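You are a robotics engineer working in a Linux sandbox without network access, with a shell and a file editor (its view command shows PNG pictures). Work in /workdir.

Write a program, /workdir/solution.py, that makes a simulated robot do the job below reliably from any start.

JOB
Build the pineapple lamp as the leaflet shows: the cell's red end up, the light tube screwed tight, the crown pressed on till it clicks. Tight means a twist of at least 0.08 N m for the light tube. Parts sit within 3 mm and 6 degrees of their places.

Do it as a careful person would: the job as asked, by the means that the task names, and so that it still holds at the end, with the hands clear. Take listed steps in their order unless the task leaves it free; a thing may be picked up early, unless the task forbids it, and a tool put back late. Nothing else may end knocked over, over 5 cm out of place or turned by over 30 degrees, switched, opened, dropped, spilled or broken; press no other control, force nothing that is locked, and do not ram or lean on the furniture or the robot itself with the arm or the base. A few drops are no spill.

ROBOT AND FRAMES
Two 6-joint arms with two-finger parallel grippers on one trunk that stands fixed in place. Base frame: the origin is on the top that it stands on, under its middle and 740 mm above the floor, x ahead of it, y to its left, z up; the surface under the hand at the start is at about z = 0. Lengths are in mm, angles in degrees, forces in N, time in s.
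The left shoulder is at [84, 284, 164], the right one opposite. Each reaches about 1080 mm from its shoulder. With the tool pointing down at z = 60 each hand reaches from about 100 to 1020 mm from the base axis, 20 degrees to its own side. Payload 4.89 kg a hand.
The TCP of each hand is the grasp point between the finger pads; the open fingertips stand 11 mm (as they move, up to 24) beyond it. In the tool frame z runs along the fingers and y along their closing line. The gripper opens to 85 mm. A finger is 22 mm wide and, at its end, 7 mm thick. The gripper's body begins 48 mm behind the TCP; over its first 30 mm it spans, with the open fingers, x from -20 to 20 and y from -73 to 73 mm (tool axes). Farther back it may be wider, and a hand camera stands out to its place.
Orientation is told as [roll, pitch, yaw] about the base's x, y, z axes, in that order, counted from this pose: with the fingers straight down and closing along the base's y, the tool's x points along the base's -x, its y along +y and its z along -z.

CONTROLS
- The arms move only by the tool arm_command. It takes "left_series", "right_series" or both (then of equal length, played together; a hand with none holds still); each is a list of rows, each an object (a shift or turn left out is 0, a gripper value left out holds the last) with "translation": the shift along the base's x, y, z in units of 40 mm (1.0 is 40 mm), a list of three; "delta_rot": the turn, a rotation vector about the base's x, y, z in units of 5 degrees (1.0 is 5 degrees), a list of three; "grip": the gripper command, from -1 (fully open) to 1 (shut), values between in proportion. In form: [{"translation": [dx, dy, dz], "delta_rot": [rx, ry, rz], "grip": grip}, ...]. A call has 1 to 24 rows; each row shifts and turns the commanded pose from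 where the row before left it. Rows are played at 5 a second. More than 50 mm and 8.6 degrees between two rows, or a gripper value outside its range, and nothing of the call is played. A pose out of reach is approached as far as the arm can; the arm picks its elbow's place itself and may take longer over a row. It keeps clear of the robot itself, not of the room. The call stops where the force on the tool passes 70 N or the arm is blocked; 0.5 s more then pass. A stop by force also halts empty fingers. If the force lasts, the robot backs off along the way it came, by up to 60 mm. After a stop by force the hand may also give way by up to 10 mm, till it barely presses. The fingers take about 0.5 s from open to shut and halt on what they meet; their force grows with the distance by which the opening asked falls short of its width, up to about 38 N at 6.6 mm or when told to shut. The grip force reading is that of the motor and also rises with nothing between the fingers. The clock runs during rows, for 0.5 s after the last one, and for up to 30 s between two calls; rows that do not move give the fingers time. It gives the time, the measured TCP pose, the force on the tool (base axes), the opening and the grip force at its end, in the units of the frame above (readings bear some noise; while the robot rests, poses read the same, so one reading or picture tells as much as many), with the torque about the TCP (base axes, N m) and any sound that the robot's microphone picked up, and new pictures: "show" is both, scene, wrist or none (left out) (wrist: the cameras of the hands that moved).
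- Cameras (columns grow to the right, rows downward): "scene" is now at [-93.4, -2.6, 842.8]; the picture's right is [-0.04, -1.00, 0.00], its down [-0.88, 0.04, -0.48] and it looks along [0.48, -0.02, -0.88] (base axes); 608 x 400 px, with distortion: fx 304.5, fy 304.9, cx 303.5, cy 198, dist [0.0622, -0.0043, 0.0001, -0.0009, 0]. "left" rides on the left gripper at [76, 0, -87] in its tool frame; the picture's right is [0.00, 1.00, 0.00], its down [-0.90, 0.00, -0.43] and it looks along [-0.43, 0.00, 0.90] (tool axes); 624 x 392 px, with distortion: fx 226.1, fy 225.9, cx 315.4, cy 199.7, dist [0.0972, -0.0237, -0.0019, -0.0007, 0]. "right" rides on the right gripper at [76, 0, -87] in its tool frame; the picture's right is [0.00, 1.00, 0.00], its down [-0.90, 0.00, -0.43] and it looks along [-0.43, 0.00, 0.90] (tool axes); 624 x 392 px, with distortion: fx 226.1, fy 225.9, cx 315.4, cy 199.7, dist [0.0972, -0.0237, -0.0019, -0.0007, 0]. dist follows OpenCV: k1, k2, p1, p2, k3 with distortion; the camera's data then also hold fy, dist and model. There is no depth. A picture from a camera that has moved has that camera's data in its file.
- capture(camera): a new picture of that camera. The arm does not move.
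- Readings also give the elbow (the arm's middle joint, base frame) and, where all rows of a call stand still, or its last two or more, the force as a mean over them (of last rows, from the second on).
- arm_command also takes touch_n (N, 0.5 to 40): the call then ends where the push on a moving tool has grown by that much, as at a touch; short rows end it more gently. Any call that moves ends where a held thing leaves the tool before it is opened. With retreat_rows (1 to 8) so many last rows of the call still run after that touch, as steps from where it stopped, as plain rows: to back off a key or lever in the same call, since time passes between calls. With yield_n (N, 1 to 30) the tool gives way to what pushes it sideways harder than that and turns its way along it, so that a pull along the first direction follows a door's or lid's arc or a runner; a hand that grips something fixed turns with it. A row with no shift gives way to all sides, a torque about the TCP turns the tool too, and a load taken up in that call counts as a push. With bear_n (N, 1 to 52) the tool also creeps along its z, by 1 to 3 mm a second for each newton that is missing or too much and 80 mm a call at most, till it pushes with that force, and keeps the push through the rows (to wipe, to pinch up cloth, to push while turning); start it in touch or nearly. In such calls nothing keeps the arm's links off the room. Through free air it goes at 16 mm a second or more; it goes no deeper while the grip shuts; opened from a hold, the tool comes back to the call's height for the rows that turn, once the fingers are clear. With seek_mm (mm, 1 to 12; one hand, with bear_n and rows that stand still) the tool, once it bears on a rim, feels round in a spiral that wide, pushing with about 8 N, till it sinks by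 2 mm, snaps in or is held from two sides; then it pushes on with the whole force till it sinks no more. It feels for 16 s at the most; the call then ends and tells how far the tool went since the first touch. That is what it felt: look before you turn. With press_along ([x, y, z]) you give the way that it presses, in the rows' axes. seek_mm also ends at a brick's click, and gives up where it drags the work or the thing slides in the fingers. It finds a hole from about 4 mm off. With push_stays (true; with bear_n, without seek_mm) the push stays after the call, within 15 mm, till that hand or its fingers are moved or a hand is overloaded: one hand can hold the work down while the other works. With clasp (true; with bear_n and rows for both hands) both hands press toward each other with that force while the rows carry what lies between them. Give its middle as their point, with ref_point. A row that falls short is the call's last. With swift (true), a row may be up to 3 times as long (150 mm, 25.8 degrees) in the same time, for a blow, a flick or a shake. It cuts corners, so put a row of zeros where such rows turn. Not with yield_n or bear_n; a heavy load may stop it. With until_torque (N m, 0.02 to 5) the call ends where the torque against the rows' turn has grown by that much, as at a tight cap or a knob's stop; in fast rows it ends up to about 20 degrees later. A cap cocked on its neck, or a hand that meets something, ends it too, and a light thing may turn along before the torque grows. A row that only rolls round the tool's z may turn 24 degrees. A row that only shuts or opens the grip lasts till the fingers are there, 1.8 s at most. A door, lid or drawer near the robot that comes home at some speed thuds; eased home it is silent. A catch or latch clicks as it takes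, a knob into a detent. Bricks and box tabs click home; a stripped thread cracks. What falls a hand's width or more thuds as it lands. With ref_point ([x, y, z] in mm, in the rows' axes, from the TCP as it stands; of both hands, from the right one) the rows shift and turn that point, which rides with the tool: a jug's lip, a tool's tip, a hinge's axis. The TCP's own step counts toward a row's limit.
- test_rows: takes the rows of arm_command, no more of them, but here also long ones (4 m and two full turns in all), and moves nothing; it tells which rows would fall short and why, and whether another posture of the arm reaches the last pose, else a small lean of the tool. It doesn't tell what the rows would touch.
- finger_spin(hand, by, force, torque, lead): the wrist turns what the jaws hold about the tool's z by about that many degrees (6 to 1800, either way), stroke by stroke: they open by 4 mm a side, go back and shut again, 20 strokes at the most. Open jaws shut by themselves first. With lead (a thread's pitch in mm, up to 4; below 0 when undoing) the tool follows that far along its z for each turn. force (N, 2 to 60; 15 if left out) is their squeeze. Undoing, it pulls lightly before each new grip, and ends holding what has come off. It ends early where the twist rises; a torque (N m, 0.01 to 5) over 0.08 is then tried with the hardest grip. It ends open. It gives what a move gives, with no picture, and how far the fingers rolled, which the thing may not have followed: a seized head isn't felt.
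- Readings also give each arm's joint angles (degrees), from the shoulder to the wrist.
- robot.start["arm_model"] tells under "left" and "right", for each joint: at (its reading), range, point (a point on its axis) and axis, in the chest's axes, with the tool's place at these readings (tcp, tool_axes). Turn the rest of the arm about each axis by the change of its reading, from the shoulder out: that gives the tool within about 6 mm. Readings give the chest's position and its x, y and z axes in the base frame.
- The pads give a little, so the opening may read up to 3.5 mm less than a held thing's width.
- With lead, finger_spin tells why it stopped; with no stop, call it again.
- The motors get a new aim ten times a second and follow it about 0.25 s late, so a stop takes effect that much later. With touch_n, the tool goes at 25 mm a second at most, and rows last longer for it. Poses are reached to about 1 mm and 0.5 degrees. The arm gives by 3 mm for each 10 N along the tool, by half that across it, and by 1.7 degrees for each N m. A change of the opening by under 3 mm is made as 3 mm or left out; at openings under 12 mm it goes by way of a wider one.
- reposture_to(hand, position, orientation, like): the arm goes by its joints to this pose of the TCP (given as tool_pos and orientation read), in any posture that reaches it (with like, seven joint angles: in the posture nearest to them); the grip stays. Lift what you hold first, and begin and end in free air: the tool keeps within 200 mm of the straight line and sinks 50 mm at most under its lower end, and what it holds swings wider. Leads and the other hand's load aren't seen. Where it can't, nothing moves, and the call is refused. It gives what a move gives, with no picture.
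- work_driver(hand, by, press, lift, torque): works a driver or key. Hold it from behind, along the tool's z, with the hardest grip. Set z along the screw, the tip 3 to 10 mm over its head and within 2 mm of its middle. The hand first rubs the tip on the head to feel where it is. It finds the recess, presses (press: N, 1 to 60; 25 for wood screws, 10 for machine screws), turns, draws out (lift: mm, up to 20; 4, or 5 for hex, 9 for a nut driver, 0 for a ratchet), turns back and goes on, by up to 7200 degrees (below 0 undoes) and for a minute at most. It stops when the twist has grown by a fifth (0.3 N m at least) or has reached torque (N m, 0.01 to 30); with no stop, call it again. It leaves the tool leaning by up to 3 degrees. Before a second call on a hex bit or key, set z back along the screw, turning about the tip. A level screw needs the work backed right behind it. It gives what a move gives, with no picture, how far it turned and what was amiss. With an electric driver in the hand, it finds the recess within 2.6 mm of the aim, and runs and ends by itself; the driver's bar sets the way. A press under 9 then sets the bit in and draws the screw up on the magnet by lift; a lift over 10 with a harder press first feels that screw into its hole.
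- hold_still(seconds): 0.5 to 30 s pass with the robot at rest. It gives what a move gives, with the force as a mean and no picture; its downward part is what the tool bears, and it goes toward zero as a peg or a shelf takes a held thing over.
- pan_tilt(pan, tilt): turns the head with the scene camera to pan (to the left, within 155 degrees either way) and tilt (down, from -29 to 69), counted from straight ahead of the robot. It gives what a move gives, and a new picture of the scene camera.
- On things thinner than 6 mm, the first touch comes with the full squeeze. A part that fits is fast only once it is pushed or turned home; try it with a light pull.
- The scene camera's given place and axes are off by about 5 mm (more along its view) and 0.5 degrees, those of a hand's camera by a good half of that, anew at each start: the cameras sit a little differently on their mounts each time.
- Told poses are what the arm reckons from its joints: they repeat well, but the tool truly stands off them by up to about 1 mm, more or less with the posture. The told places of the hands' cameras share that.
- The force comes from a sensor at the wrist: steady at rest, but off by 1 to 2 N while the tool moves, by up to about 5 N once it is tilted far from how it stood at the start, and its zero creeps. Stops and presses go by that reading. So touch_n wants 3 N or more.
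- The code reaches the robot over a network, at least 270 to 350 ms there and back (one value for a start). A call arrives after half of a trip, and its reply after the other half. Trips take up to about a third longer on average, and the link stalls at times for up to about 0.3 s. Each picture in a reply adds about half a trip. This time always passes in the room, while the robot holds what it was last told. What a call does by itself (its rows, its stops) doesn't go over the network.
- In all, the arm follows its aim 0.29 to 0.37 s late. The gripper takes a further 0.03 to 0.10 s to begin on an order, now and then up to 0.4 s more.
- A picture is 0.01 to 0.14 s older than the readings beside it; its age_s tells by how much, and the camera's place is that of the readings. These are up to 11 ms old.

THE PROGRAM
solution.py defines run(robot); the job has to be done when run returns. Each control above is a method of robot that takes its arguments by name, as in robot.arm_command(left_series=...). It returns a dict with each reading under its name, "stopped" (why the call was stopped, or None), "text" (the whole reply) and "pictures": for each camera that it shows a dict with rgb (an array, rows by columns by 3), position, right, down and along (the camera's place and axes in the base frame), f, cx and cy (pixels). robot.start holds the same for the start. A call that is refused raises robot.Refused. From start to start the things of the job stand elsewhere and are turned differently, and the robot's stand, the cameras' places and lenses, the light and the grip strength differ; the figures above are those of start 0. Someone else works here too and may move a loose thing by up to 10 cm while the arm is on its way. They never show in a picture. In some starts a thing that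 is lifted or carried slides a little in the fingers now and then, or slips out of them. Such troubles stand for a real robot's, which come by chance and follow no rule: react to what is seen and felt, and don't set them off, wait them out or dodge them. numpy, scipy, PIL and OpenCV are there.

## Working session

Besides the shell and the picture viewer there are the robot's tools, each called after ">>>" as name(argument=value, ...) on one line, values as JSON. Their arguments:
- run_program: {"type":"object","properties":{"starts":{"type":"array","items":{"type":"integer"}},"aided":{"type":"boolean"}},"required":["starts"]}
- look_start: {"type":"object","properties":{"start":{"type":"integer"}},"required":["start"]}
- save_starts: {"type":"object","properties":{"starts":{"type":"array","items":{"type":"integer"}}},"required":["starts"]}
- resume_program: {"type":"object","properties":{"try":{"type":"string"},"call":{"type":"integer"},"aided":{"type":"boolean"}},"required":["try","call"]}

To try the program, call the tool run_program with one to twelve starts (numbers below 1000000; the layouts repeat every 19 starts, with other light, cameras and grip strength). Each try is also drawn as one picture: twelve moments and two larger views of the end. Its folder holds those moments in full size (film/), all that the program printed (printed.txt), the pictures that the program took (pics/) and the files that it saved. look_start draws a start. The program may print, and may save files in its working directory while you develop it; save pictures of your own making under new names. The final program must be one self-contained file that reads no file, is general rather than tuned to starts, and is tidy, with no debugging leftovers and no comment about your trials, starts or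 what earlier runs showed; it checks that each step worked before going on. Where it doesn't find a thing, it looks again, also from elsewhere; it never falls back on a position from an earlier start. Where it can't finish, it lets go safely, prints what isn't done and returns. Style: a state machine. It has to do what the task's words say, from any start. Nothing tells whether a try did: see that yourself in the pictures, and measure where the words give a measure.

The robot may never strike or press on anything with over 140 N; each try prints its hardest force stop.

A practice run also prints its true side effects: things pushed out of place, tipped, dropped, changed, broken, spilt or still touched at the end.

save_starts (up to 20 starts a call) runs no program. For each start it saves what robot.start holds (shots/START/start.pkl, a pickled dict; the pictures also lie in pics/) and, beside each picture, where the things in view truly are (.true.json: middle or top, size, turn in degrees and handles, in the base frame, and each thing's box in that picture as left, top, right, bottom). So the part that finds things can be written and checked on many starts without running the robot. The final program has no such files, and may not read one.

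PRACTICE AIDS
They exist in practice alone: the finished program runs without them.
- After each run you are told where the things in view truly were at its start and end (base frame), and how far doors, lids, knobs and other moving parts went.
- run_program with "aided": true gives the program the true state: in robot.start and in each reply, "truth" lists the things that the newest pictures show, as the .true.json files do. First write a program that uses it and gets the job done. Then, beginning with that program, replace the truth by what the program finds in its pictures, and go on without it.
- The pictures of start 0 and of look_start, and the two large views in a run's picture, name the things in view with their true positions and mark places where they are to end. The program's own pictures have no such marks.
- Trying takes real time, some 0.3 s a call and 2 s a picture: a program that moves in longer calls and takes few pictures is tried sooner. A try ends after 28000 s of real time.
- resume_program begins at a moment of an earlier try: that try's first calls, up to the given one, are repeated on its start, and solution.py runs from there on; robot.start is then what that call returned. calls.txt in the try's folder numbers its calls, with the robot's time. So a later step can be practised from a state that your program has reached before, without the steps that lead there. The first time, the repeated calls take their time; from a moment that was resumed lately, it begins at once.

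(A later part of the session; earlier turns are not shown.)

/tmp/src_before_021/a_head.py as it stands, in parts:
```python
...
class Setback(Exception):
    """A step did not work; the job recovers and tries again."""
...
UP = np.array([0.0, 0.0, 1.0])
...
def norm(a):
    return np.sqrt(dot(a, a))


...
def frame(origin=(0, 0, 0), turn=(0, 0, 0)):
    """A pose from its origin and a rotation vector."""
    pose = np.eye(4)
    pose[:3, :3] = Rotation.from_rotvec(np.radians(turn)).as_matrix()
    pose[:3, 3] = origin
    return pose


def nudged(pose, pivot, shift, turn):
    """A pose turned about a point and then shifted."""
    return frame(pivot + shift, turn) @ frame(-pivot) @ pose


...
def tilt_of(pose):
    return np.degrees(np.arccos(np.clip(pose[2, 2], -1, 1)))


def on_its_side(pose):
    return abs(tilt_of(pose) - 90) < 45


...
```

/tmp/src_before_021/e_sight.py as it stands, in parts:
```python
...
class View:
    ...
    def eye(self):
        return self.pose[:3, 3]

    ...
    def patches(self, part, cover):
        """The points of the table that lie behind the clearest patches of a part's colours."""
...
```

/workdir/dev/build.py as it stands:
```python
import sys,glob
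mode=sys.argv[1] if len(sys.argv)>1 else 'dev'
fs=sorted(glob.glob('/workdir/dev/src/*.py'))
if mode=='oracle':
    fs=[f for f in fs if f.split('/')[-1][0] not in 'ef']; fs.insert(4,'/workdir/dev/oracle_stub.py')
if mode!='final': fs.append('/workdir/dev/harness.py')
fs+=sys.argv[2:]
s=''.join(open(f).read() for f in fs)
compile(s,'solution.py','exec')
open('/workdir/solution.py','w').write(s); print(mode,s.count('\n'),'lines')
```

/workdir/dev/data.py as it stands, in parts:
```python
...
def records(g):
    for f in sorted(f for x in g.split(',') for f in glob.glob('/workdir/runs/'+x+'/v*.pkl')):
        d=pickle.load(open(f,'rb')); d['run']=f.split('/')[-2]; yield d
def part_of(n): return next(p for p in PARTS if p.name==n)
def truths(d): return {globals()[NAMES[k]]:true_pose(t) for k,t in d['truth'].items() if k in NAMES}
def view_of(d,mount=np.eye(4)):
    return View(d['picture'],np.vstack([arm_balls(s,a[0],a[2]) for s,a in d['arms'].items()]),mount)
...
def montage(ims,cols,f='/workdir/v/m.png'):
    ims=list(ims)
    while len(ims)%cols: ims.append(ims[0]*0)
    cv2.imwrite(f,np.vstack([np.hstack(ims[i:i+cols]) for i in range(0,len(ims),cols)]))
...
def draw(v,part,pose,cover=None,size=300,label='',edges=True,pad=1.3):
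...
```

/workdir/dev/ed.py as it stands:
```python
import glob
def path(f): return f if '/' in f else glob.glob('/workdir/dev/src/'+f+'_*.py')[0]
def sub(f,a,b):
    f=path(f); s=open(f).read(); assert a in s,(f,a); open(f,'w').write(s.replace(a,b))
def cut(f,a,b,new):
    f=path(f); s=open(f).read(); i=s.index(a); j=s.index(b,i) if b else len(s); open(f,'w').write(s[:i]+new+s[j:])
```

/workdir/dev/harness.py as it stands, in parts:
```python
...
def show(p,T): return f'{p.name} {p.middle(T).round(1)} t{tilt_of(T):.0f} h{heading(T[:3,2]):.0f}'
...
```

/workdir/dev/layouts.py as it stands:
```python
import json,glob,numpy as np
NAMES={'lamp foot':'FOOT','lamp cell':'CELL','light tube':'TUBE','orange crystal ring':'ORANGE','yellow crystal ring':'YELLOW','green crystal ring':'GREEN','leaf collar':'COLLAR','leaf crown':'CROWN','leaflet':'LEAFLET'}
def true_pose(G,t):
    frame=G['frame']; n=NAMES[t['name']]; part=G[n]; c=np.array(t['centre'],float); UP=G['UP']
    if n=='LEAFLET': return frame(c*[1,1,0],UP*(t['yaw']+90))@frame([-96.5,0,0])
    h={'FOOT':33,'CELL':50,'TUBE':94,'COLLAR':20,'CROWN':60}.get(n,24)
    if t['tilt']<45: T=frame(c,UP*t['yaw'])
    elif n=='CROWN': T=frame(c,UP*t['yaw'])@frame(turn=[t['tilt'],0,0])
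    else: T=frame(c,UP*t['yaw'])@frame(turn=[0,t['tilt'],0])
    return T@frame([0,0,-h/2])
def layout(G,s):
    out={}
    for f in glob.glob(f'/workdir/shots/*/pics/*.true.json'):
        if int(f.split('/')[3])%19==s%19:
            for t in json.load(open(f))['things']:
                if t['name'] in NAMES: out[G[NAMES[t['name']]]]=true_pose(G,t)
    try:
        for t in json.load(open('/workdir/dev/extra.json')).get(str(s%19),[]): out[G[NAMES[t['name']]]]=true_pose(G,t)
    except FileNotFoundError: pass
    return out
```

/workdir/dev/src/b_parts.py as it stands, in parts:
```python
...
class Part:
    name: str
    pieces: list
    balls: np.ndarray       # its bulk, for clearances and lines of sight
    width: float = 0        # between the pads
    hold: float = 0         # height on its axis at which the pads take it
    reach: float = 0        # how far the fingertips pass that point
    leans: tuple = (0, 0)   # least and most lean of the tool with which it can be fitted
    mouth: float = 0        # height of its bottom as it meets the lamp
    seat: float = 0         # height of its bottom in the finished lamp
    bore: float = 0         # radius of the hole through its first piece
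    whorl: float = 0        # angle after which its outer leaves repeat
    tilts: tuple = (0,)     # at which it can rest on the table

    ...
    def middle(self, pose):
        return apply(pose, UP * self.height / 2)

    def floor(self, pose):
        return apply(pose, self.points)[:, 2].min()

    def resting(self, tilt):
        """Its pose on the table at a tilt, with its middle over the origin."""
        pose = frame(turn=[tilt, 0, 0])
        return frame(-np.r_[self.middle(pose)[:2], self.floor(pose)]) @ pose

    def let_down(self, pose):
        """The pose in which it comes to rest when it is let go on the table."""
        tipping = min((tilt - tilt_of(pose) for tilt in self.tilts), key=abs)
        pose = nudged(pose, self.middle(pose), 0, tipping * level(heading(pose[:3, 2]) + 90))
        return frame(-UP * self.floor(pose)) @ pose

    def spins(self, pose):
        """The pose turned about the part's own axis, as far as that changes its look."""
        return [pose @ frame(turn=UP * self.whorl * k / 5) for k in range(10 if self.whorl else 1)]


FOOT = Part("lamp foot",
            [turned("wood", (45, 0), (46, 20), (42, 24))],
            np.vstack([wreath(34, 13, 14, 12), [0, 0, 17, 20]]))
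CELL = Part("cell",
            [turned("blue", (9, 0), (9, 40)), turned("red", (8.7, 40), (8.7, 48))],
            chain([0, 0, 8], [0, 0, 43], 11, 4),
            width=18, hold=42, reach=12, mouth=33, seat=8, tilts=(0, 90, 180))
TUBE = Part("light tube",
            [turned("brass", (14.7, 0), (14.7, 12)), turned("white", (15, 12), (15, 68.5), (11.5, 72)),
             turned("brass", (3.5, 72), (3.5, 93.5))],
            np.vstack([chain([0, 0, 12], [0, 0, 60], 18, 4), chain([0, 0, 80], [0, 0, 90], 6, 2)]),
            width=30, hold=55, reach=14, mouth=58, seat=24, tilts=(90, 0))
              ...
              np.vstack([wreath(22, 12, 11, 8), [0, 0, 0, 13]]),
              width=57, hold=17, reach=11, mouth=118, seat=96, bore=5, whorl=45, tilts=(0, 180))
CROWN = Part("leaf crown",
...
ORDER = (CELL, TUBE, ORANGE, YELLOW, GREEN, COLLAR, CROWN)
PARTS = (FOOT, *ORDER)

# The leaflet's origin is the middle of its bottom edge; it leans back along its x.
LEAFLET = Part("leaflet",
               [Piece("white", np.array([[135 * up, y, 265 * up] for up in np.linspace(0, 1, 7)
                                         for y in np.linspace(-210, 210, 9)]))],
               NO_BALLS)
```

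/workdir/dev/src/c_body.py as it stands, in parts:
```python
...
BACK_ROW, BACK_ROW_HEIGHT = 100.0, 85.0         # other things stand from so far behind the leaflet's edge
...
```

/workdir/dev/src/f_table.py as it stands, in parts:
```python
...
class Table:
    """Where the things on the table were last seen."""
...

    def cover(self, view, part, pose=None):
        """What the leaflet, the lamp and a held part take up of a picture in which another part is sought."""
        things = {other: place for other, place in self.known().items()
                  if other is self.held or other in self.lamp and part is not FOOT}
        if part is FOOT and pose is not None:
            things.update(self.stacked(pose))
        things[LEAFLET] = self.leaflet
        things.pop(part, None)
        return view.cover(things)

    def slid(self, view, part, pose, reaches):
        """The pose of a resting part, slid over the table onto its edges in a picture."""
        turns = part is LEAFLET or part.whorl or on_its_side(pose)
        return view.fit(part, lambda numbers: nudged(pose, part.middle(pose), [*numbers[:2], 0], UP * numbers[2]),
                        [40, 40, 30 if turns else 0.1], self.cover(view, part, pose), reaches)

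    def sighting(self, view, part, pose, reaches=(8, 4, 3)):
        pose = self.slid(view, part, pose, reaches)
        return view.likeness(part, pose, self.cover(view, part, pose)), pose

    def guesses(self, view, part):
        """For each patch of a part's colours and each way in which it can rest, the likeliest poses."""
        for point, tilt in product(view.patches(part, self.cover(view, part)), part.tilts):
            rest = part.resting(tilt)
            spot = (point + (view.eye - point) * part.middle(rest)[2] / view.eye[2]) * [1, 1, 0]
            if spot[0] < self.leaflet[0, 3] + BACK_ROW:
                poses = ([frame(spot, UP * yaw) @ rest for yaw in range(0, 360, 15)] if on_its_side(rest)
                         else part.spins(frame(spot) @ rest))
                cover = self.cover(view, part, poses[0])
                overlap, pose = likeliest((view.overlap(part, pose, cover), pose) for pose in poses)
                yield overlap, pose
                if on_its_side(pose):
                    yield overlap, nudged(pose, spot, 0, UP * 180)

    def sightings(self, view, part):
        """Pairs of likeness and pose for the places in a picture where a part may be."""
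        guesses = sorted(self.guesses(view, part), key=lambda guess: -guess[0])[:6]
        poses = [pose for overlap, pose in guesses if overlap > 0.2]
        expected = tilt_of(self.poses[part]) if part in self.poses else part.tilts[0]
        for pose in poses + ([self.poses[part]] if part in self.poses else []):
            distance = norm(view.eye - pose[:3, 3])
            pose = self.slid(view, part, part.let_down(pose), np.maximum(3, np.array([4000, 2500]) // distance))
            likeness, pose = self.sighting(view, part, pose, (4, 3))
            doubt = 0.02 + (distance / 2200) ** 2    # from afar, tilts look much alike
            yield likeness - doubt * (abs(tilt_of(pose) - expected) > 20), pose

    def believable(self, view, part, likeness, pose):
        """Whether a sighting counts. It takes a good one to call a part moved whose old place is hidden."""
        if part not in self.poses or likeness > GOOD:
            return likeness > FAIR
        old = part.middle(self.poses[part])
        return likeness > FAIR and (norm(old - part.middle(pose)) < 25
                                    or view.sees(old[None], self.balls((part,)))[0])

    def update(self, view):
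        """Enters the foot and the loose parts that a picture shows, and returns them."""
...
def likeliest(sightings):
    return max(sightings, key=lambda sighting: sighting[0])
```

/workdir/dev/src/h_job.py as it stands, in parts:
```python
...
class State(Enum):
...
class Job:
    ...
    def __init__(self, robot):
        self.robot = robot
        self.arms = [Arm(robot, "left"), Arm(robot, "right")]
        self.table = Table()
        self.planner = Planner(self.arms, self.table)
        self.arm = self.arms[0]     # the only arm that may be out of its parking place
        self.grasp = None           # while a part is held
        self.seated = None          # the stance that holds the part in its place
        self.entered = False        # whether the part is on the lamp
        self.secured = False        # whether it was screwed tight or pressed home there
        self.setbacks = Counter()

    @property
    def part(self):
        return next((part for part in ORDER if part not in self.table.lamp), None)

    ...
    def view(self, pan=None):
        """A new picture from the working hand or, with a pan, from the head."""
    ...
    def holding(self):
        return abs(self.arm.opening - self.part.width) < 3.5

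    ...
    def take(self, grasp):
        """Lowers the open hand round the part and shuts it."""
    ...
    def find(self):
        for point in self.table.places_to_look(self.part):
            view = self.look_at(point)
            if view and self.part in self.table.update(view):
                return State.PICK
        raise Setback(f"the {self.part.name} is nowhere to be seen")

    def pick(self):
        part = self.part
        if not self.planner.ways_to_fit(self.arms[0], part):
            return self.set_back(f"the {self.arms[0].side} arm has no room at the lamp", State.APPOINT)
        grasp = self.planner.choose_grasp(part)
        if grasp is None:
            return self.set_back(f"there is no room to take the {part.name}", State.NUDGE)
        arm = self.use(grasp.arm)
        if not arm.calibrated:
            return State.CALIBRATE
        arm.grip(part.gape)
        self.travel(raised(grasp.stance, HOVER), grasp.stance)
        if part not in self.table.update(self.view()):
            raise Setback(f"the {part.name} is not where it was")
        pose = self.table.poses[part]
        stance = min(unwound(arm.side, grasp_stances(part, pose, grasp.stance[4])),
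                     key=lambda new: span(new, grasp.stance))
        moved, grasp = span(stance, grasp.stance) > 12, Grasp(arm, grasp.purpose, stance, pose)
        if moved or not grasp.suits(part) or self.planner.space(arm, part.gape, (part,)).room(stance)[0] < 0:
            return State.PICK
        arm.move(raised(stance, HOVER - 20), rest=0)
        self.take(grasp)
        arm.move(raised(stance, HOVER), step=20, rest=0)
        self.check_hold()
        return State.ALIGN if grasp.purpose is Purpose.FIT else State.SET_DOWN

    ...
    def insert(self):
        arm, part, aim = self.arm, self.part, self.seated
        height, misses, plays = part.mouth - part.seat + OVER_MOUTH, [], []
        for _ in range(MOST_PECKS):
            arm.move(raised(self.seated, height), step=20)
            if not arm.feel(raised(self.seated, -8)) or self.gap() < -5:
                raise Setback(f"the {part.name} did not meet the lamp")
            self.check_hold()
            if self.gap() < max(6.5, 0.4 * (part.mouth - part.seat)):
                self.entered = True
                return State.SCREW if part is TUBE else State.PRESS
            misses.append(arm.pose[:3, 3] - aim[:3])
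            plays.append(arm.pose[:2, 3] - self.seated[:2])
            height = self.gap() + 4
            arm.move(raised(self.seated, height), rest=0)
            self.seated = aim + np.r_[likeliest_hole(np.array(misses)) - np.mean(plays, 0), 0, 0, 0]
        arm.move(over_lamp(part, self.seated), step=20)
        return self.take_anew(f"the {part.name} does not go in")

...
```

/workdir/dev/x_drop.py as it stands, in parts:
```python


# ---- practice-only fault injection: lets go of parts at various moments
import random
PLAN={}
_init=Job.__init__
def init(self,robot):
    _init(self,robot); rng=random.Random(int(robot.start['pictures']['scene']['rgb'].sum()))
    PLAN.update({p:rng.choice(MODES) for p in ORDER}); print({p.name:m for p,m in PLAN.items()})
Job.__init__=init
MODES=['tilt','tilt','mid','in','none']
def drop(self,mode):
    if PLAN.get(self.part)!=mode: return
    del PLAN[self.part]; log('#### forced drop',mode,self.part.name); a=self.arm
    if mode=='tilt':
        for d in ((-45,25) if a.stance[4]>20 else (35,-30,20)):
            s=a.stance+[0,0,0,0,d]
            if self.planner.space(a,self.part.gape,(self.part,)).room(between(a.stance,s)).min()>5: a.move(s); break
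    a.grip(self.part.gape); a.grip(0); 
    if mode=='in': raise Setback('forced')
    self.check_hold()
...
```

```bash
cd /workdir/runs && grep -B1 "^!! .*left the tool" 01[89]*/log.txt 02*/log.txt | grep -v '!!' | grep -v '^--' | cut -c1-110; echo; awk '/forced drop mid leaf collar/{f=1} f' 022_start1/log.txt | cut -c1-170 | head -75
```

```text
018_start100/log.txt-   188 t366 r n4 [239.5, -165.7, 88.9] [-0.1, 0.0, 29.7] F [0.8, -0.5, -0.5] T [0.08, 0.1
019_start111/log.txt-   168 t345 l n4 [328.7, 8.4, 90.9] [-0.1, -0.1, -45.2] F [0.1, 0.1, -0.8] T [-0.02, 0.01
019_start111/log.txt-   190 t391 l n9 [285.2, -15.0, 156.9] [0.5, -0.1, -48.7] F [0.2, 0.6, 0.1] T [-0.09, 0.0
019_start111/log.txt-   212 t437 l n9 [257.9, -28.4, 157.7] [0.2, 0.3, -51.8] F [0.2, 0.4, -0.1] T [-0.05, 0.0
019_start113/log.txt-   82 t177 l n4 [85.9, 134.7, 93.9] [0.1, -34.8, 5.0] F [-2.4, 1.7, -0.5] T [-0.22, -0.28
020_start115/log.txt-   219 t431 l n4 [401.3, 256.4, 92.1] [-0.1, 0.1, 1.6] F [-0.5, 0.3, 0.0] T [-0.04, -0.09
020_start123/log.txt-   62 t130 r n4 [343.7, 140.2, 92.2] [-0.3, 44.7, 26.6] F [-0.6, 0.5, -0.8] T [-0.01, 0.1
022_start7/log.txt-   163 t347 r n4 [316.7, 398.6, 103.6] [0.2, -0.2, -11.1] F [-0.2, -0.4, -0.6] T [0.0, -0.0
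022_start7/log.txt-   336 t678 r n4 [89.8, 47.7, 92.8] [0.3, 44.9, 79.5] F [-3.5, 3.8, -1.5] T [-0.56, -0.33, 

#### forced drop mid leaf collar
   336 t692 l n1 [202.1, 186.4, 158.5] [0.0, -0.1, -29.8] F [1.0, 0.6, -0.4] T [-0.06, 0.14, 0.03] o 70.3 0.1  
   337 t694 l n1 [202.1, 186.4, 158.5] [0.0, -0.1, -29.8] F [1.1, 0.4, -0.7] T [-0.03, 0.16, 0.03] o 0.0 31.9  
!! the leaf collar is not between the pads
== RECOVER leaf collar cpu 56
   338 t696 l n3 [202.1, 186.4, 158.5] [0.0, -0.1, -29.8] F [1.3, 0.4, -0.8] T [-0.03, 0.2, 0.03] o 0.0 31.1  
   339 t698 l n1 [202.1, 186.4, 158.4] [0.0, -0.1, -29.8] F [1.3, 0.2, -0.6] T [0.0, 0.18, 0.03] o 70.8 0.0  
   340 t700 l n6 [201.8, 186.4, 220.5] [0.0, -0.1, -29.8] F [0.9, -0.2, -0.7] T [0.04, 0.12, 0.0] o 70.8 0.1  
== SURVEY leaf collar cpu 56
   342 t707 l n24 [-190.6, 770.5, 380.2] [0.1, 0.0, 140.2] F [0.7, 0.1, -0.3] T [0.02, 0.08, 0.03] o 70.8 0.1  
   343 t709 l n1 [-190.6, 770.5, 380.2] [0.1, 0.0, 140.2] F [0.8, 0.0, -0.2] T [0.04, 0.09, 0.03] o 70.8 0.0  
   view 48 None
   update 3 leaflet [548.  87.] ['leaf collar [261.6 140.8   9.1] t180 h-96']
== VERIFY leaf collar cpu 57
   346 t718 l n24 [315.3, 232.1, 355.6] [0.0, -20.8, 24.2] F [0.4, -0.4, 0.7] T [0.04, 0.12, 0.05] o 70.8 0.1  
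   347 t721 l n7 [129.8, 200.7, 205.7] [-0.1, -24.9, 0.0] F [1.3, -0.5, 0.9] T [0.06, 0.23, 0.03] o 70.8 0.1  
   348 t722 l n1 [129.9, 200.6, 205.7] [-0.1, -24.9, 0.0] F [1.2, -0.1, 0.7] T [0.0, 0.21, 0.01] o 85.3 0.1  
   view 49 left
   locate lamp foot [172.5 203.4  12. ] t0 h0
   on_lamp leaf collar False
!! the leaf collar is not on the lamp
== RECOVER leaf collar cpu 58
   350 t725 l n3 [129.9, 200.6, 205.7] [-0.1, -24.9, 0.0] F [1.3, -0.3, 0.7] T [0.03, 0.22, 0.01] o 85.3 0.1  
   351 t726 l n1 [129.9, 200.6, 205.7] [-0.1, -24.9, 0.0] F [1.3, -0.3, 0.7] T [0.03, 0.21, 0.02] o 70.3 0.2  
   352 t728 l n3 [129.9, 200.7, 219.9] [-0.1, -24.9, 0.0] F [0.4, -0.5, 0.9] T [0.05, 0.11, 0.01] o 70.3 0.0  
== SURVEY leaf collar cpu 58
   354 t734 l n24 [32.7, 725.4, 380.5] [-0.3, -4.5, 114.7] F [0.9, 0.8, -0.4] T [-0.08, 0.14, 0.01] o 70.3 0.0  
   355 t737 l n6 [-191.0, 769.1, 380.5] [-0.2, -0.1, 140.2] F [0.4, 0.6, -0.1] T [-0.03, 0.06, 0.03] o 70.3 0.0  
   view 50 None
   update 3 leaflet [548.  87.] []
== FIND leaf collar cpu 59
   358 t746 l n24 [303.3, 247.8, 187.7] [0.2, 0.1, -11.1] F [0.6, 0.5, -0.7] T [-0.06, 0.11, 0.03] o 70.3 0.1  
   359 t748 l n4 [260.6, 140.2, 115.4] [0.0, -0.2, -29.8] F [0.7, 0.3, -0.6] T [-0.05, 0.11, 0.02] o 70.3 0.1  
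   360 t749 l n1 [260.7, 140.3, 115.4] [-0.1, -0.2, -29.8] F [1.0, 0.1, -0.4] T [-0.02, 0.13, 0.02] o 85.3 0.0  
   view 51 left
   update 2 leaflet [548.  87.] []
== PICK leaf collar cpu 61
   grasp left TURN [267. 144.  24. -13.  45.] -45
   362 t752 l n1 [260.7, 140.3, 115.4] [-0.1, -0.2, -29.8] F [0.8, -0.1, -0.6] T [0.02, 0.12, 0.03] o 70.3 0.0  
   364 t755 l n7 [266.0, 143.1, 90.4] [0.0, 45.1, -12.9] F [-0.2, 0.1, -2.0] T [0.1, 0.15, 0.05] o 70.3 0.1  
   view 52 left
   update 2 leaflet [548.  87.] []
   366 t757 l n1 [266.3, 143.1, 70.2] [0.0, 45.2, -12.9] F [-0.8, 0.8, -2.3] T [0.07, 0.13, 0.09] o 70.3 0.0  
   367 t760 l n11 touch_n=5 [266.2, 143.0, 24.3] [0.0, 45.1, -12.9] F [-0.7, 0.7, -2.1] T [0.07, 0.14, 0.08] o 70.3 0.0  
      truth leaf collar [253.0, 146.0, 8.0] -105.0 179 [-2.0, 19.0]
   368 t763 l n1 [267.5, 142.3, 27.3] [0.8, 45.2, -12.4] F [1.9, -1.6, 7.3] T [0.29, 0.25, 0.01] o 39.9 40.8  
!! the leaf collar is not between the pads
== RECOVER leaf collar cpu 62
   369 t764 l n3 [267.5, 142.3, 27.3] [0.8, 45.2, -12.3] F [1.9, -1.4, 7.3] T [0.28, 0.26, 0.02] o 39.9 41.1  
   370 t766 l n1 [267.5, 142.3, 27.3] [0.8, 45.2, -12.3] F [-0.3, 0.2, -2.6] T [0.09, 0.21, 0.02] o 70.8 0.0  
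   371 t770 l n12 [266.2, 143.3, 173.9] [0.1, 45.1, -12.8] F [-0.7, 0.5, -2.8] T [0.08, 0.17, 0.06] o 70.8 0.1  
== SURVEY leaf collar cpu 62
   373 t776 l n24 [-104.2, 765.2, 380.0] [0.0, 3.4, 129.2] F [0.3, 0.8, 0.3] T [-0.09, 0.04, 0.01] o 70.8 0.1  
   374 t778 l n3 [-191.7, 770.3, 379.2] [0.1, 0.0, 140.3] F [0.4, -0.3, -0.6] T [0.06, 0.03, 0.03] o 70.8 0.0  
   view 53 None
   update 3 leaflet [548.  87.] ['leaf collar [252.4 141.5   9.1] t180 h-97']
== FIND leaf collar cpu 63
   377 t787 l n24 [297.7, 248.2, 186.6] [0.2, 0.3, -11.7] F [1.4, 0.1, -0.1] T [-0.02, 0.18, 0.03] o 70.8 0.1  
   378 t789 l n4 [252.4, 142.1, 114.3] [0.1, 0.3, -30.1] F [0.5, 0.0, -0.1] T [0.03, 0.07, 0.03] o 70.8 0.0  
   379 t790 l n1 [252.5, 142.1, 114.4] [0.0, 0.3, -30.1] F [0.3, 0.2, -0.3] T [-0.01, 0.04, 0.03] o 85.3 0.1  
   view 54 left
   update 2 leaflet [548.  87.] []
== PICK leaf collar cpu 64
   grasp left TURN [259. 144.  24. -15.  45.] -45
   381 t793 l n1 [252.5, 142.1, 114.4] [0.0, 0.3, -30.1] F [0.2, -0.1, -0.2] T [0.04, 0.01, 0.03] o 70.3 0.1  
   383 t796 l n7 [258.7, 145.2, 89.7] [-0.5, 45.1, -15.1] F [-0.3, 0.6, -2.3] T [0.08, 0.19, 0.1] o 70.3 0.0  
   view 55 left
   update 2 leaflet [548.  87.] []
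   385 t798 l n1 [258.5, 145.0, 69.6] [0.2, 45.2, -14.6] F [-0.4, 0.4, -1.6] T [0.06, 0.09, 0.07] o 70.3 0.1  
   386 t802 l n11 touch_n=5 [258.9, 144.8, 23.6] [0.2, 45.1, -14.6] F [0.1, 0.5, -2.3] T [0.09, 0.23, 0.08] o 70.3 0.2  
      truth leaf collar [242.0, 149.0, 8.0] -104.0 180 [-2.0, 18.0]
   387 t804 l n1 [259.2, 144.9, 24.7] [-0.2, 45.2, -14.8] F [0.5, 0.5, 1.9] T [0.04, 0.24, 0.04] o 39.9 41.3  
!! the leaf collar is not between the pads
== RECOVER leaf collar cpu 65
   388 t805 l n3 [259.1, 144.9, 24.7] [-0.2, 45.2, -14.8] F [0.2, 0.0, 2.0] T [0.08, 0.21, -0.02] o 39.9 40.6  
```

```bash
cd /workdir/runs && awk '/forced drop mid leaf collar/{f=1} f' 022_start5/log.txt | grep -v "n[0-9]* \[.*o \(85\|7[01]\)\|view" | cut -c1-170 | sed -n 10,50p;  awk '/forced drop tilt orange/{f=1} f' 022_start5/log.txt | grep "==\|!!\|grasp\|in_hand\|truth" | cut -c1-170 | head -50
```

```text
   on_lamp leaf collar False
!! the leaf collar is not on the lamp
== RECOVER leaf collar cpu 92
== SURVEY leaf collar cpu 92
   update 3 leaflet [478.   4.] ['lamp foot [190.8  88.9  12. ] t0 h0']
== FIND leaf collar cpu 94
   update 2 leaflet [469.   4.] ['leaf collar [235.4 170.    9.1] t180 h89', 'lamp foot [179.7  85.8  12. ] t0 h0']
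== PICK leaf collar cpu 95
   grasp right TURN [239. 175.  24.  53.  45.] -45
   update 2 leaflet [469.   4.] []
   462 t942 r n11 touch_n=5 [238.1, 175.7, 24.1] [-0.1, 45.1, 52.7] F [-0.9, 0.9, 0.9] T [-0.03, -0.17, 0.2] o 70.1 0.1  
      truth leaf collar [227.0, 161.0, 8.0] 98.0 180 [-2.0, 18.0]
   463 t945 r n1 [238.4, 175.8, 25.1] [0.1, 45.1, 53.1] F [-0.9, 1.0, 0.7] T [-0.1, -0.13, 0.19] o 38.4 41.9  
!! the leaf collar is not between the pads
== RECOVER leaf collar cpu 96
   464 t946 r n3 [238.4, 175.8, 25.1] [0.1, 45.1, 53.1] F [-1.3, 0.8, 0.8] T [-0.05, -0.16, 0.19] o 38.4 41.6  
== SURVEY leaf collar cpu 96
   update 3 leaflet [478.   4.] ['lamp foot [190.8  88.9  12. ] t0 h0', 'leaf collar [234.3 161.9   9.1] t180 h-91']
== FIND leaf collar cpu 98
   update 2 leaflet [469.   4.] ['leaf collar [227.  160.6   9.1] t180 h-91', 'lamp foot [179.5  85.9  12. ] t0 h0']
== PICK leaf collar cpu 99
   grasp right TURN [231. 165.  24.  53.  45.] -45
   update 2 leaflet [469.   4.] []
   481 t986 r n11 touch_n=5 [231.1, 165.8, 23.6] [-0.2, 45.2, 53.1] F [-1.4, 0.6, 1.1] T [0.01, -0.23, 0.22] o 70.4 0.0  
      truth leaf collar [219.0, 149.0, 8.0] 99.0 180 [-2.0, 18.0]
   482 t988 r n1 [231.0, 165.9, 24.8] [0.0, 45.2, 53.2] F [-2.3, 0.2, 3.9] T [-0.02, -0.12, 0.24] o 38.7 41.5  
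!! the leaf collar is not between the pads
== RECOVER leaf collar cpu 100
   483 t990 r n3 [231.0, 165.9, 24.8] [0.0, 45.2, 53.2] F [-2.2, 0.5, 4.0] T [-0.04, -0.12, 0.26] o 38.7 41.4  
== SURVEY leaf collar cpu 100
   update 3 leaflet [478.   4.] ['lamp foot [190.8  88.9  12. ] t0 h-0', 'leaf collar [226.3 150.5   9.1] t180 h88']
== FIND leaf collar cpu 102
   update 2 leaflet [469.   4.] ['leaf collar [219.  149.5   9.1] t180 h-99', 'lamp foot [179.6  86.   12. ] t0 h180']
== PICK leaf collar cpu 103
   grasp right TURN [223. 154.  24.  54.  45.] -45
   update 2 leaflet [469.   4.] []
   500 t1029 r n11 touch_n=5 [221.7, 153.9, 24.2] [0.2, 45.2, 53.6] F [-1.5, 0.6, 1.0] T [-0.01, -0.19, 0.24] o 70.4 0.1  
      truth lamp foot [179.0, 77.0, 17.0] 52.0 0 [0.0, 33.0]
      truth orange crystal ring [179.0, 77.0, 36.0] -65.0 0 [24.0, 48.0]
      truth yellow crystal ring [179.0, 77.0, 60.0] -72.0 0 [48.0, 72.0]
      truth green crystal ring [179.0, 76.0, 84.0] 42.0 0 [72.0, 96.0]
      truth orange crystal ring [166.0, -333.0, 80.0] 11.0 27 [52.0, 109.0]
      truth orange crystal ring [177.0, -393.0, 12.0] -85.0 0 [0.0, 24.0]
!! the orange ring is not between the pads
== RECOVER orange ring cpu 59
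== SURVEY orange ring cpu 60
== FIND orange ring cpu 62
== PICK orange ring cpu 62
   grasp right FIT [ 183. -391.   26.   15.   45.] 45
      truth orange crystal ring [180.0, -393.0, 80.0] -88.0 34 [51.0, 109.0]
== ALIGN orange ring cpu 63
      truth orange crystal ring [247.0, 85.0, 134.0] -66.0 34 [105.0, 163.0]
      truth orange crystal ring [233.0, 160.0, 144.0] -43.0 32 [116.0, 172.0]
   in_hand orange ring [-18.19  -0.    12.32] slip [ -4.11  -0.   -10.1 ] 31.8 0.70
!! the orange ring has swivelled in the fingers
== SET_DOWN orange ring cpu 64
      truth orange crystal ring [270.0, -41.0, 84.0] -73.0 32 [56.0, 113.0]
   in_hand orange ring [-18.43  -0.    12.12] slip [-0.24 -0.   -0.2 ] 0.2 0.77
      truth orange crystal ring [270.0, -41.0, 27.0] -73.0 32 [-1.0, 55.0]
      truth orange crystal ring [270.0, -41.0, 22.0] -73.0 32 [-7.0, 50.0]
      truth orange crystal ring [277.0, -37.0, 12.0] -75.0 0 [0.0, 24.0]
== FIND orange ring cpu 65
== PICK orange ring cpu 67
   grasp right FIT [281. -34.  27.  45.  35.] 35
      truth orange crystal ring [277.0, -38.0, 78.0] -75.0 0 [66.0, 91.0]
== ALIGN orange ring cpu 69
      truth orange crystal ring [214.0, 146.0, 144.0] -60.0 0 [132.0, 156.0]
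   in_hand orange ring [-9.99 -0.   24.86] slip [ 0.47 -0.    0.32] -0.5 0.56
== INSERT orange ring cpu 70
      truth orange crystal ring [180.0, 86.0, 143.0] -60.0 1 [131.0, 156.0]
      truth orange crystal ring [180.0, 86.0, 72.0] -60.0 1 [59.0, 84.0]
      truth orange crystal ring [180.0, 86.0, 36.0] -60.0 0 [24.0, 48.0]
== PRESS orange ring cpu 70
== RELEASE orange ring cpu 70
== VERIFY orange ring cpu 70
== FIND yellow ring cpu 70
== PICK yellow ring cpu 71
   grasp right FIT [308.  63.  25.  45.   0.] 0
      truth yellow crystal ring [307.0, 63.0, 78.0] -107.0 0 [66.0, 90.0]
== ALIGN yellow ring cpu 73
      truth yellow crystal ring [303.0, 58.0, 80.0] -102.0 35 [48.0, 112.0]
      truth yellow crystal ring [277.0, 32.0, 12.0] -112.0 0 [0.0, 24.0]
!! the yellow ring is not between the pads
== RECOVER yellow ring cpu 73
== SURVEY yellow ring cpu 73
== FIND yellow ring cpu 75
== PICK yellow ring cpu 77
   grasp right FIT [277.  32.  25.  15.   0.] 0
      truth yellow crystal ring [277.0, 31.0, 78.0] -112.0 0 [66.0, 90.0]
== ALIGN yellow ring cpu 78
      truth yellow crystal ring [197.0, 115.0, 144.0] -68.0 0 [132.0, 156.0]
```

```bash
cd /workdir/dev && export OMP_NUM_THREADS=1 && python - <<'E'
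from ed import *
sub('b','''    hold: float = 0         # height''','''    hub: float = 0          # a lesser width at which the pads may come to hold it
    hold: float = 0         # height''')
sub('b','width=57, hold=17,','width=57, hub=39, hold=17,')
sub('b','''    def let_down(self, pose):
        """The pose in which it comes to rest when it is let go on the table."""''','''    def let_down(self, pose, ground=0):
        """The pose in which it comes to rest when it is let go on level ground."""''')
sub('b','return frame(-UP * self.floor(pose)) @ pose','return frame(UP * (ground - self.floor(pose))) @ pose')
sub('h','return abs(self.arm.opening - self.part.width) < 3.5','return (self.part.hub or self.part.width) - 3.5 < self.arm.opening < self.part.width + 3.5')
sub('f','''    def cover(self, view, part, pose=None):''','''    def ground(self, part, pose):
        """The height of what a loose part at a pose rests on, or would fall on: the foot or the table."""
        if part in ORDER and FOOT in self.poses and part.floor(pose) > FOOT.height / 2:
            return FOOT.height * (norm((part.middle(pose) - self.poses[FOOT][:3, 3])[:2]) < FOOT.radius)
        return 0

    def cover(self, view, part, pose=None):''')
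sub('f','''        things[LEAFLET] = self.leaflet
''','''        if part in (CELL, TUBE) if pose is None else self.ground(part, pose):
            things.pop(FOOT, None)
        things[LEAFLET] = self.leaflet
''')
sub('f','''        for point, tilt in product(view.patches(part, self.cover(view, part)), part.tilts):
            rest = part.resting(tilt)
''','''        for point, tilt, ground in product(view.patches(part, self.cover(view, part)), part.tilts, (0, FOOT.height)):
            rest = frame(UP * ground) @ part.resting(tilt)
''')
sub('f','if spot[0] < self.leaflet[0, 3] + BACK_ROW:','if spot[0] < self.leaflet[0, 3] + BACK_ROW and ground == self.ground(part, frame(spot) @ rest):')
sub('f','''            pose = self.slid(view, part, part.let_down(pose), np.maximum''','''            pose = part.let_down(pose, self.ground(part, pose))
            pose = self.slid(view, part, pose, np.maximum''')
sub('h','''        raise Setback(f"the {self.part.name} is nowhere to be seen")''','''        self.entered = True
        raise Setback(f"the {self.part.name} is nowhere on the table")''')
sub('h','''        self.take(grasp)
        return State.SCREW if part is TUBE else State.PRESS''','''        self.entered = False
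        self.take(grasp)
        self.entered = True
        return State.SCREW if part is TUBE else State.PRESS''')
sub('h','# whether the part is on the lamp','# whether the part is thought to be on the lamp')
E
cat > t_onfoot.py <<'E'
exec(open('data.py').read())
LOG[0]=open('/dev/null','w')
ims=[]
for run,p,ids in (('022_start9',CELL,range(10,16)),('022_start11',TUBE,range(24,60))):
  n=0
  for d in records(run):
    T=truths(d).get(p)
    if d['id'] in ids and T is not None and 20<p.floor(T)<26 and n<5:
        n+=1
        v=view_of(d,d['mount']); t=Table(); t.leaflet=d['leaflet']; t.leaflet_found=True; t.lamp=[part_of(x) for x in d['lamp']]
        t.poses={part_of(k):P for k,P in d['poses'].items() if k!=p.name}
        seen=t.update(v)
        S=sorted(t.sightings(v,p),key=lambda s:-s[0])[:4]
        print(run,d['id'],d['hand'],'true',show(p,T),'|',[(round(l,2),show(p,P)) for l,P in S], p in seen)
        ims.append(draw(v,p,S[0][1] if S else T,pad=3,label=str(d['id'])))
montage(ims,5)
E
python t_onfoot.py
```

```text
022_start9 10 None true cell [217. 142.  48.] t0 h0 | [(np.float64(0.55), 'cell [221.  138.9  48. ] t0 h0'), (np.float64(0.55), 'cell [221.  138.9  48. ] t0 h0'), (np.float64(0.28), 'cell [238.1 147.7  24. ] t0 h0')] True
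022_start9 11 right true cell [217. 142.  48.] t0 h0 | [(np.float64(0.75), 'cell [216.9 142.2  48. ] t0 h-180'), (np.float64(0.75), 'cell [216.9 142.2  48. ] t0 h0'), (np.float64(0.73), 'cell [232.9 171.5  24. ] t0 h0'), (np.float64(0.46), 'cell [232.  170.6   9. ] t90 h-125')] True
022_start9 12 None true cell [217. 142.  48.] t0 h0 | [(np.float64(0.55), 'cell [221.1 138.9  48. ] t0 h-180'), (np.float64(0.55), 'cell [221.1 138.9  48. ] t0 h0'), (np.float64(0.28), 'cell [238.1 147.7  24. ] t0 h0')] True
022_start9 13 right true cell [217. 142.  48.] t0 h0 | [(np.float64(0.76), 'cell [216.7 142.3  48. ] t0 h-180'), (np.float64(0.76), 'cell [216.7 142.3  48. ] t0 h0'), (np.float64(0.27), 'cell [221.9 153.6  24. ] t0 h0')] True
022_start9 14 right true cell [217. 142.  48.] t0 h0 | [(np.float64(0.54), 'cell [216.  148.3  24. ] t180 h-90'), (np.float64(0.54), 'cell [216.  148.3  24. ] t180 h-90'), (np.float64(0.44), 'cell [217.8 134.7  48. ] t180 h-90'), (np.float64(0.43), 'cell [212.4 175.    9. ] t90 h-74')] True
022_start11 28 None true light tube [131.  117.   70.8] t0 h0 | [(np.float64(0.6), 'light tube [127.5 120.   39. ] t90 h24'), (np.float64(0.6), 'light tube [127.5 120.   39. ] t90 h24'), (np.float64(0.47), 'light tube [114.9 116.5  39. ] t90 h-161'), (np.float64(0.43), 'light tube [125.5 118.1  70.8] t0 h0')] True
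022_start11 29 right true light tube [131.  117.   70.8] t0 h0 | [(np.float64(0.83), 'light tube [131.2 117.1  70.8] t0 h0'), (np.float64(0.83), 'light tube [131.2 117.1  70.8] t0 h0'), (np.float64(0.68), 'light tube [139.6 144.3  46.8] t0 h0'), (np.float64(0.43), 'light tube [149.2 165.4  15. ] t90 h-112')] True
022_start11 30 None true light tube [131.  117.   70.8] t0 h0 | [(np.float64(0.61), 'light tube [127.4 120.   39. ] t90 h24'), (np.float64(0.61), 'light tube [127.4 120.   39. ] t90 h24'), (np.float64(0.47), 'light tube [114.9 116.1  39. ] t90 h-160'), (np.float64(0.43), 'light tube [125.5 118.   70.8] t0 h0')] True
022_start11 31 right true light tube [131.  117.   70.8] t0 h0 | [(np.float64(0.82), 'light tube [130.9 116.5  70.8] t0 h0'), (np.float64(0.82), 'light tube [130.9 116.5  70.8] t0 h0'), (np.float64(0.65), 'light tube [138.9 143.5  46.8] t0 h0'), (np.float64(0.25), 'light tube [150.8 183.8  15. ] t90 h74')] True
022_start11 32 None true light tube [131.  117.   70.8] t0 h0 | [(np.float64(0.61), 'light tube [127.4 120.   39. ] t90 h24'), (np.float64(0.61), 'light tube [127.4 120.   39. ] t90 h24'), (np.float64(0.47), 'light tube [114.2 115.8  39. ] t90 h-160'), (np.float64(0.43), 'light tube [125.6 118.1  70.8] t0 h0')] True
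```

View /workdir/v/m.png

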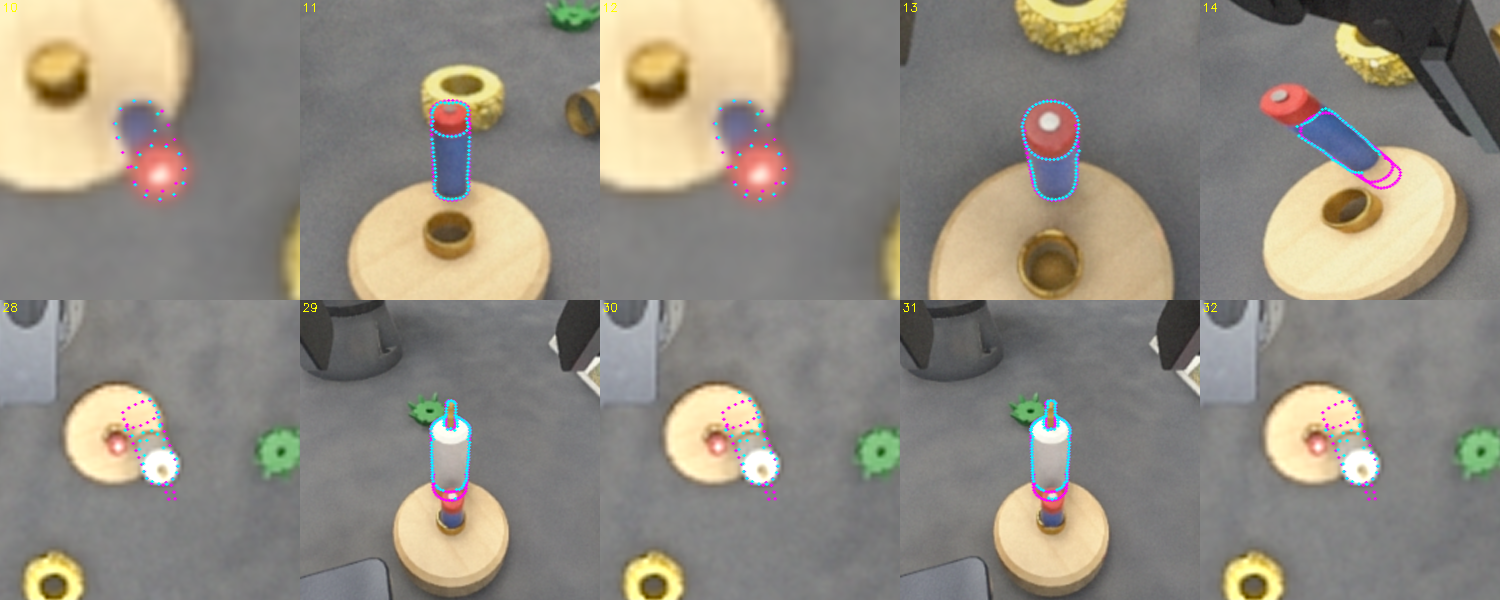

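```bash
cd /workdir/dev && export OMP_NUM_THREADS=1 && python - <<'E'
from ed import *
cut('f','    def ground(self','    def cover(self','''    def ground(self, part, pose):
        """The height of what a part rests on: the table or, if it has fallen there, the foot."""
        if part in SLIM and FOOT in self.poses:
            return FOOT.height * (18 < norm((part.middle(pose) - self.poses[FOOT][:3, 3])[:2]) < FOOT.radius - 3)
        return 0

''')
sub('f','if part in (CELL, TUBE) if pose is None else self.ground(part, pose):','if part in SLIM and (pose is None or self.ground(part, pose)):')
sub('b','PARTS = (FOOT, *ORDER)\n','PARTS = (FOOT, *ORDER)\nSLIM = (CELL, TUBE)     # these can stand on the foot beside its socket\n')
E
python t_onfoot.py | cut -c1-200
cat > t_false.py <<'E'
exec(open('data.py').read())
LOG[0]=open('/dev/null','w')
from multiprocessing import Pool
def one(d):
    v=view_of(d,d['mount']); t=Table(); t.leaflet=d['leaflet']; t.leaflet_found=True; t.lamp=[part_of(x) for x in d['lamp']]
    t.poses={part_of(k):P for k,P in d['poses'].items()}; t.held=part_of(d['part']) if d['held'] is not None else None
    out=[]
    for p in SLIM:
        if p not in t.lamp and p is not t.held:
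            out+=[(round(l,2),d['run'],d['id'],d['tag'],show(p,P)) for l,P in t.sightings(v,p) if p.floor(P)>10]
    return out
if __name__=='__main__':
    D=[d for d in records(sys.argv[1]) if len(d['lamp'])<3 and 'lamp foot' in d['poses'] and d['tag']!='VERIFY']
    with Pool(2) as P: O=sorted(sum(P.map(one,D,4),[]),reverse=True)
    print(len(D),len(O)); [print(o) for o in O[:12]]
E
time python t_false.py '018*,019*,020*'
```

```text
022_start9 10 None true cell [217. 142.  48.] t0 h0 | [(np.float64(0.55), 'cell [221.  138.9  48. ] t0 h0'), (np.float64(0.55), 'cell [221.  138.9  48. ] t0 h0'), (np.float64(0.28), 'cell [238.1 147.7
022_start9 11 right true cell [217. 142.  48.] t0 h0 | [(np.float64(0.75), 'cell [216.9 142.2  48. ] t0 h-180'), (np.float64(0.75), 'cell [216.9 142.2  48. ] t0 h0'), (np.float64(0.73), 'cell [232.9 1
022_start9 12 None true cell [217. 142.  48.] t0 h0 | [(np.float64(0.55), 'cell [221.1 138.9  48. ] t0 h-180'), (np.float64(0.55), 'cell [221.1 138.9  48. ] t0 h0'), (np.float64(0.28), 'cell [238.1 14
022_start9 13 right true cell [217. 142.  48.] t0 h0 | [(np.float64(0.27), 'cell [221.9 153.6  24. ] t0 h0')] False
022_start9 14 right true cell [217. 142.  48.] t0 h0 | [(np.float64(0.44), 'cell [215.9 148.   24. ] t180 h-90'), (np.float64(0.43), 'cell [212.4 175.    9. ] t90 h-74'), (np.float64(0.42), 'cell [214
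022_start11 28 None true light tube [131.  117.   70.8] t0 h0 | [(np.float64(0.6), 'light tube [127.5 120.   39. ] t90 h24'), (np.float64(0.6), 'light tube [127.5 120.   39. ] t90 h24'), (np.float64(0
022_start11 29 right true light tube [131.  117.   70.8] t0 h0 | [(np.float64(0.83), 'light tube [131.2 117.1  70.8] t0 h0'), (np.float64(0.83), 'light tube [131.2 117.1  70.8] t0 h0'), (np.float64(0.
022_start11 30 None true light tube [131.  117.   70.8] t0 h0 | [(np.float64(0.61), 'light tube [127.4 120.   39. ] t90 h24'), (np.float64(0.61), 'light tube [127.4 120.   39. ] t90 h24'), (np.float64
022_start11 31 right true light tube [131.  117.   70.8] t0 h0 | [(np.float64(0.82), 'light tube [130.9 116.5  70.8] t0 h0'), (np.float64(0.82), 'light tube [130.9 116.5  70.8] t0 h0'), (np.float64(0.
022_start11 32 None true light tube [131.  117.   70.8] t0 h0 | [(np.float64(0.61), 'light tube [127.4 120.   39. ] t90 h24'), (np.float64(0.61), 'light tube [127.4 120.   39. ] t90 h24'), (np.float64
486 53
(np.float64(0.32), '019_start111', 7, 'FIND', 'light tube [153.  -44.4  39. ] t90 h-73')
(np.float64(0.27), '020_start125', 8, 'PICK', 'light tube [160.  80.  39.] t90 h68')
(np.float64(0.26), '019_start111', 5, 'CALIBRATE', 'light tube [153.2 -76.6  39. ] t90 h-83')
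(np.float64(0.26), '019_start111', 5, 'CALIBRATE', 'light tube [152.3 -64.1  39. ] t90 h102')
(np.float64(0.26), '018_start100', 5, 'CALIBRATE', 'light tube [204.1  99.3  39. ] t90 h85')
(np.float64(0.26), '018_start100', 5, 'CALIBRATE', 'light tube [203.6  91.8  39. ] t90 h-92')
(np.float64(0.25), '019_start111', 5, 'CALIBRATE', 'light tube [157.1 -81.2  70.8] t0 h0')
(np.float64(0.25), '019_start110', 15, 'PICK', 'light tube [248.1 217.9  39. ] t90 h67')
(np.float64(0.24), '020_start125', 8, 'PICK', 'light tube [157.3  75.8  39. ] t90 h-105')
(np.float64(0.24), '019_start110', 7, 'FIND', 'light tube [215.6 243.   70.8] t0 h0')
(np.float64(0.24), '019_start110', 5, 'CALIBRATE', 'light tube [254.2 219.8  39. ] t90 h95')
(np.float64(0.24), '018_start100', 5, 'CALIBRATE', 'light tube [206.9 107.6  70.8] t0 h0')
real	1m14.627s
user	2m12.093s
sys	0m3.681s
```

```bash
cd /workdir/dev && export OMP_NUM_THREADS=1 && python - <<'E'
from ed import *
cut('f','    def ground(self','    def cover(self','''    def ground(self, part, point, slack=0):
        """The height of what a part rests on at a point: the table or, if it has fallen there, the foot."""
        if part in SLIM and FOOT in self.poses:
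            return FOOT.height * (18 < norm((point - self.poses[FOOT][:3, 3])[:2]) < FOOT.radius + slack)
        return 0

''')
sub('f','if part in SLIM and (pose is None or self.ground(part, pose)):','if part in SLIM and (pose is None or part.floor(pose) > FOOT.height / 2):')
cut('f','    def guesses(self','    def believable(self','''    def guesses(self, view, part):
        """For each patch of a part's colours and each way in which it can rest, the likeliest poses."""
        for point, tilt, ground in product(view.patches(part, self.cover(view, part)), part.tilts, (0, FOOT.height)):
            rest = frame(UP * ground) @ part.resting(tilt)
            spot = (point + (view.eye - point) * part.middle(rest)[2] / view.eye[2]) * [1, 1, 0]
            if spot[0] < self.leaflet[0, 3] + BACK_ROW and ground <= self.ground(part, spot, slack=20):
                poses = ([frame(spot, UP * yaw) @ rest for yaw in range(0, 360, 15)] if on_its_side(rest)
                         else part.spins(frame(spot) @ rest))
                cover = self.cover(view, part, poses[0])
                overlap, pose = likeliest((view.overlap(part, pose, cover), pose) for pose in poses)
                yield overlap, pose
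                if on_its_side(pose):
                    yield overlap, nudged(pose, spot, 0, UP * 180)

    def sightings(self, view, part):
        """Pairs of likeness and pose for the places in a picture where a part may be."""
        guesses = sorted(self.guesses(view, part), key=lambda guess: -guess[0])[:6]
        poses, expected = [pose for overlap, pose in guesses if overlap > 0.2], part.tilts[0]
        if part in self.poses:
            poses.append(part.let_down(self.poses[part], self.ground(part, part.middle(self.poses[part]))))
            expected = tilt_of(poses[-1])
        for pose in poses:
            distance = norm(view.eye - pose[:3, 3])
            pose = self.slid(view, part, pose, np.maximum(3, np.array([4000, 2500]) // distance))
            likeness, pose = self.sighting(view, part, pose, (4, 3))
            doubt = 0.02 + (distance / 2200) ** 2    # from afar, tilts look much alike
            unsupported = abs(part.floor(pose) - self.ground(part, part.middle(pose))) > 1
            yield likeness - doubt * (abs(tilt_of(pose) - expected) > 20) - 0.2 * unsupported, pose

''')
E
python t_onfoot.py | sed 's/np.float64//g' | cut -c1-200
```

```text
022_start9 10 None true cell [217. 142.  48.] t0 h0 | [((0.55), 'cell [221.  138.9  48. ] t0 h0'), ((0.55), 'cell [221.  138.9  48. ] t0 h0'), ((0.28), 'cell [238.1 147.7  24. ] t0 h0')] True
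022_start9 11 right true cell [217. 142.  48.] t0 h0 | [((0.75), 'cell [216.9 142.2  48. ] t0 h-180'), ((0.75), 'cell [216.9 142.2  48. ] t0 h0'), ((0.73), 'cell [232.9 171.5  24. ] t0 h0'), ((0.46), 
022_start9 12 None true cell [217. 142.  48.] t0 h0 | [((0.55), 'cell [221.1 138.9  48. ] t0 h-180'), ((0.55), 'cell [221.1 138.9  48. ] t0 h0'), ((0.28), 'cell [238.1 147.7  24. ] t0 h0')] True
022_start9 13 right true cell [217. 142.  48.] t0 h0 | [((0.76), 'cell [216.7 142.3  48. ] t0 h-180'), ((0.76), 'cell [216.7 142.3  48. ] t0 h0'), ((0.27), 'cell [221.9 153.6  24. ] t0 h0')] True
022_start9 14 right true cell [217. 142.  48.] t0 h0 | [((0.43), 'cell [212.4 175.    9. ] t90 h-74'), ((0.41), 'cell [217.8 134.7  48. ] t180 h-90'), ((0.39), 'cell [211.9 183.4   9. ] t90 h95'), ((0
022_start11 28 None true light tube [131.  117.   70.8] t0 h0 | [((0.6), 'light tube [127.5 120.   39. ] t90 h24'), ((0.6), 'light tube [127.5 120.   39. ] t90 h24'), ((0.47), 'light tube [114.9 116.5
022_start11 29 right true light tube [131.  117.   70.8] t0 h0 | [((0.83), 'light tube [131.2 117.1  70.8] t0 h0'), ((0.83), 'light tube [131.2 117.1  70.8] t0 h0'), ((0.68), 'light tube [139.6 144.3 
022_start11 30 None true light tube [131.  117.   70.8] t0 h0 | [((0.61), 'light tube [127.4 120.   39. ] t90 h24'), ((0.61), 'light tube [127.4 120.   39. ] t90 h24'), ((0.47), 'light tube [114.9 116
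022_start11 31 right true light tube [131.  117.   70.8] t0 h0 | [((0.82), 'light tube [130.9 116.5  70.8] t0 h0'), ((0.82), 'light tube [130.9 116.5  70.8] t0 h0'), ((0.65), 'light tube [138.9 143.5 
022_start11 32 None true light tube [131.  117.   70.8] t0 h0 | [((0.61), 'light tube [127.4 120.   39. ] t90 h24'), ((0.61), 'light tube [127.4 120.   39. ] t90 h24'), ((0.47), 'light tube [114.2 115
```

```bash
cd /workdir/dev && python build.py dev x_drop.py
```

```text
dev 1806 lines
```

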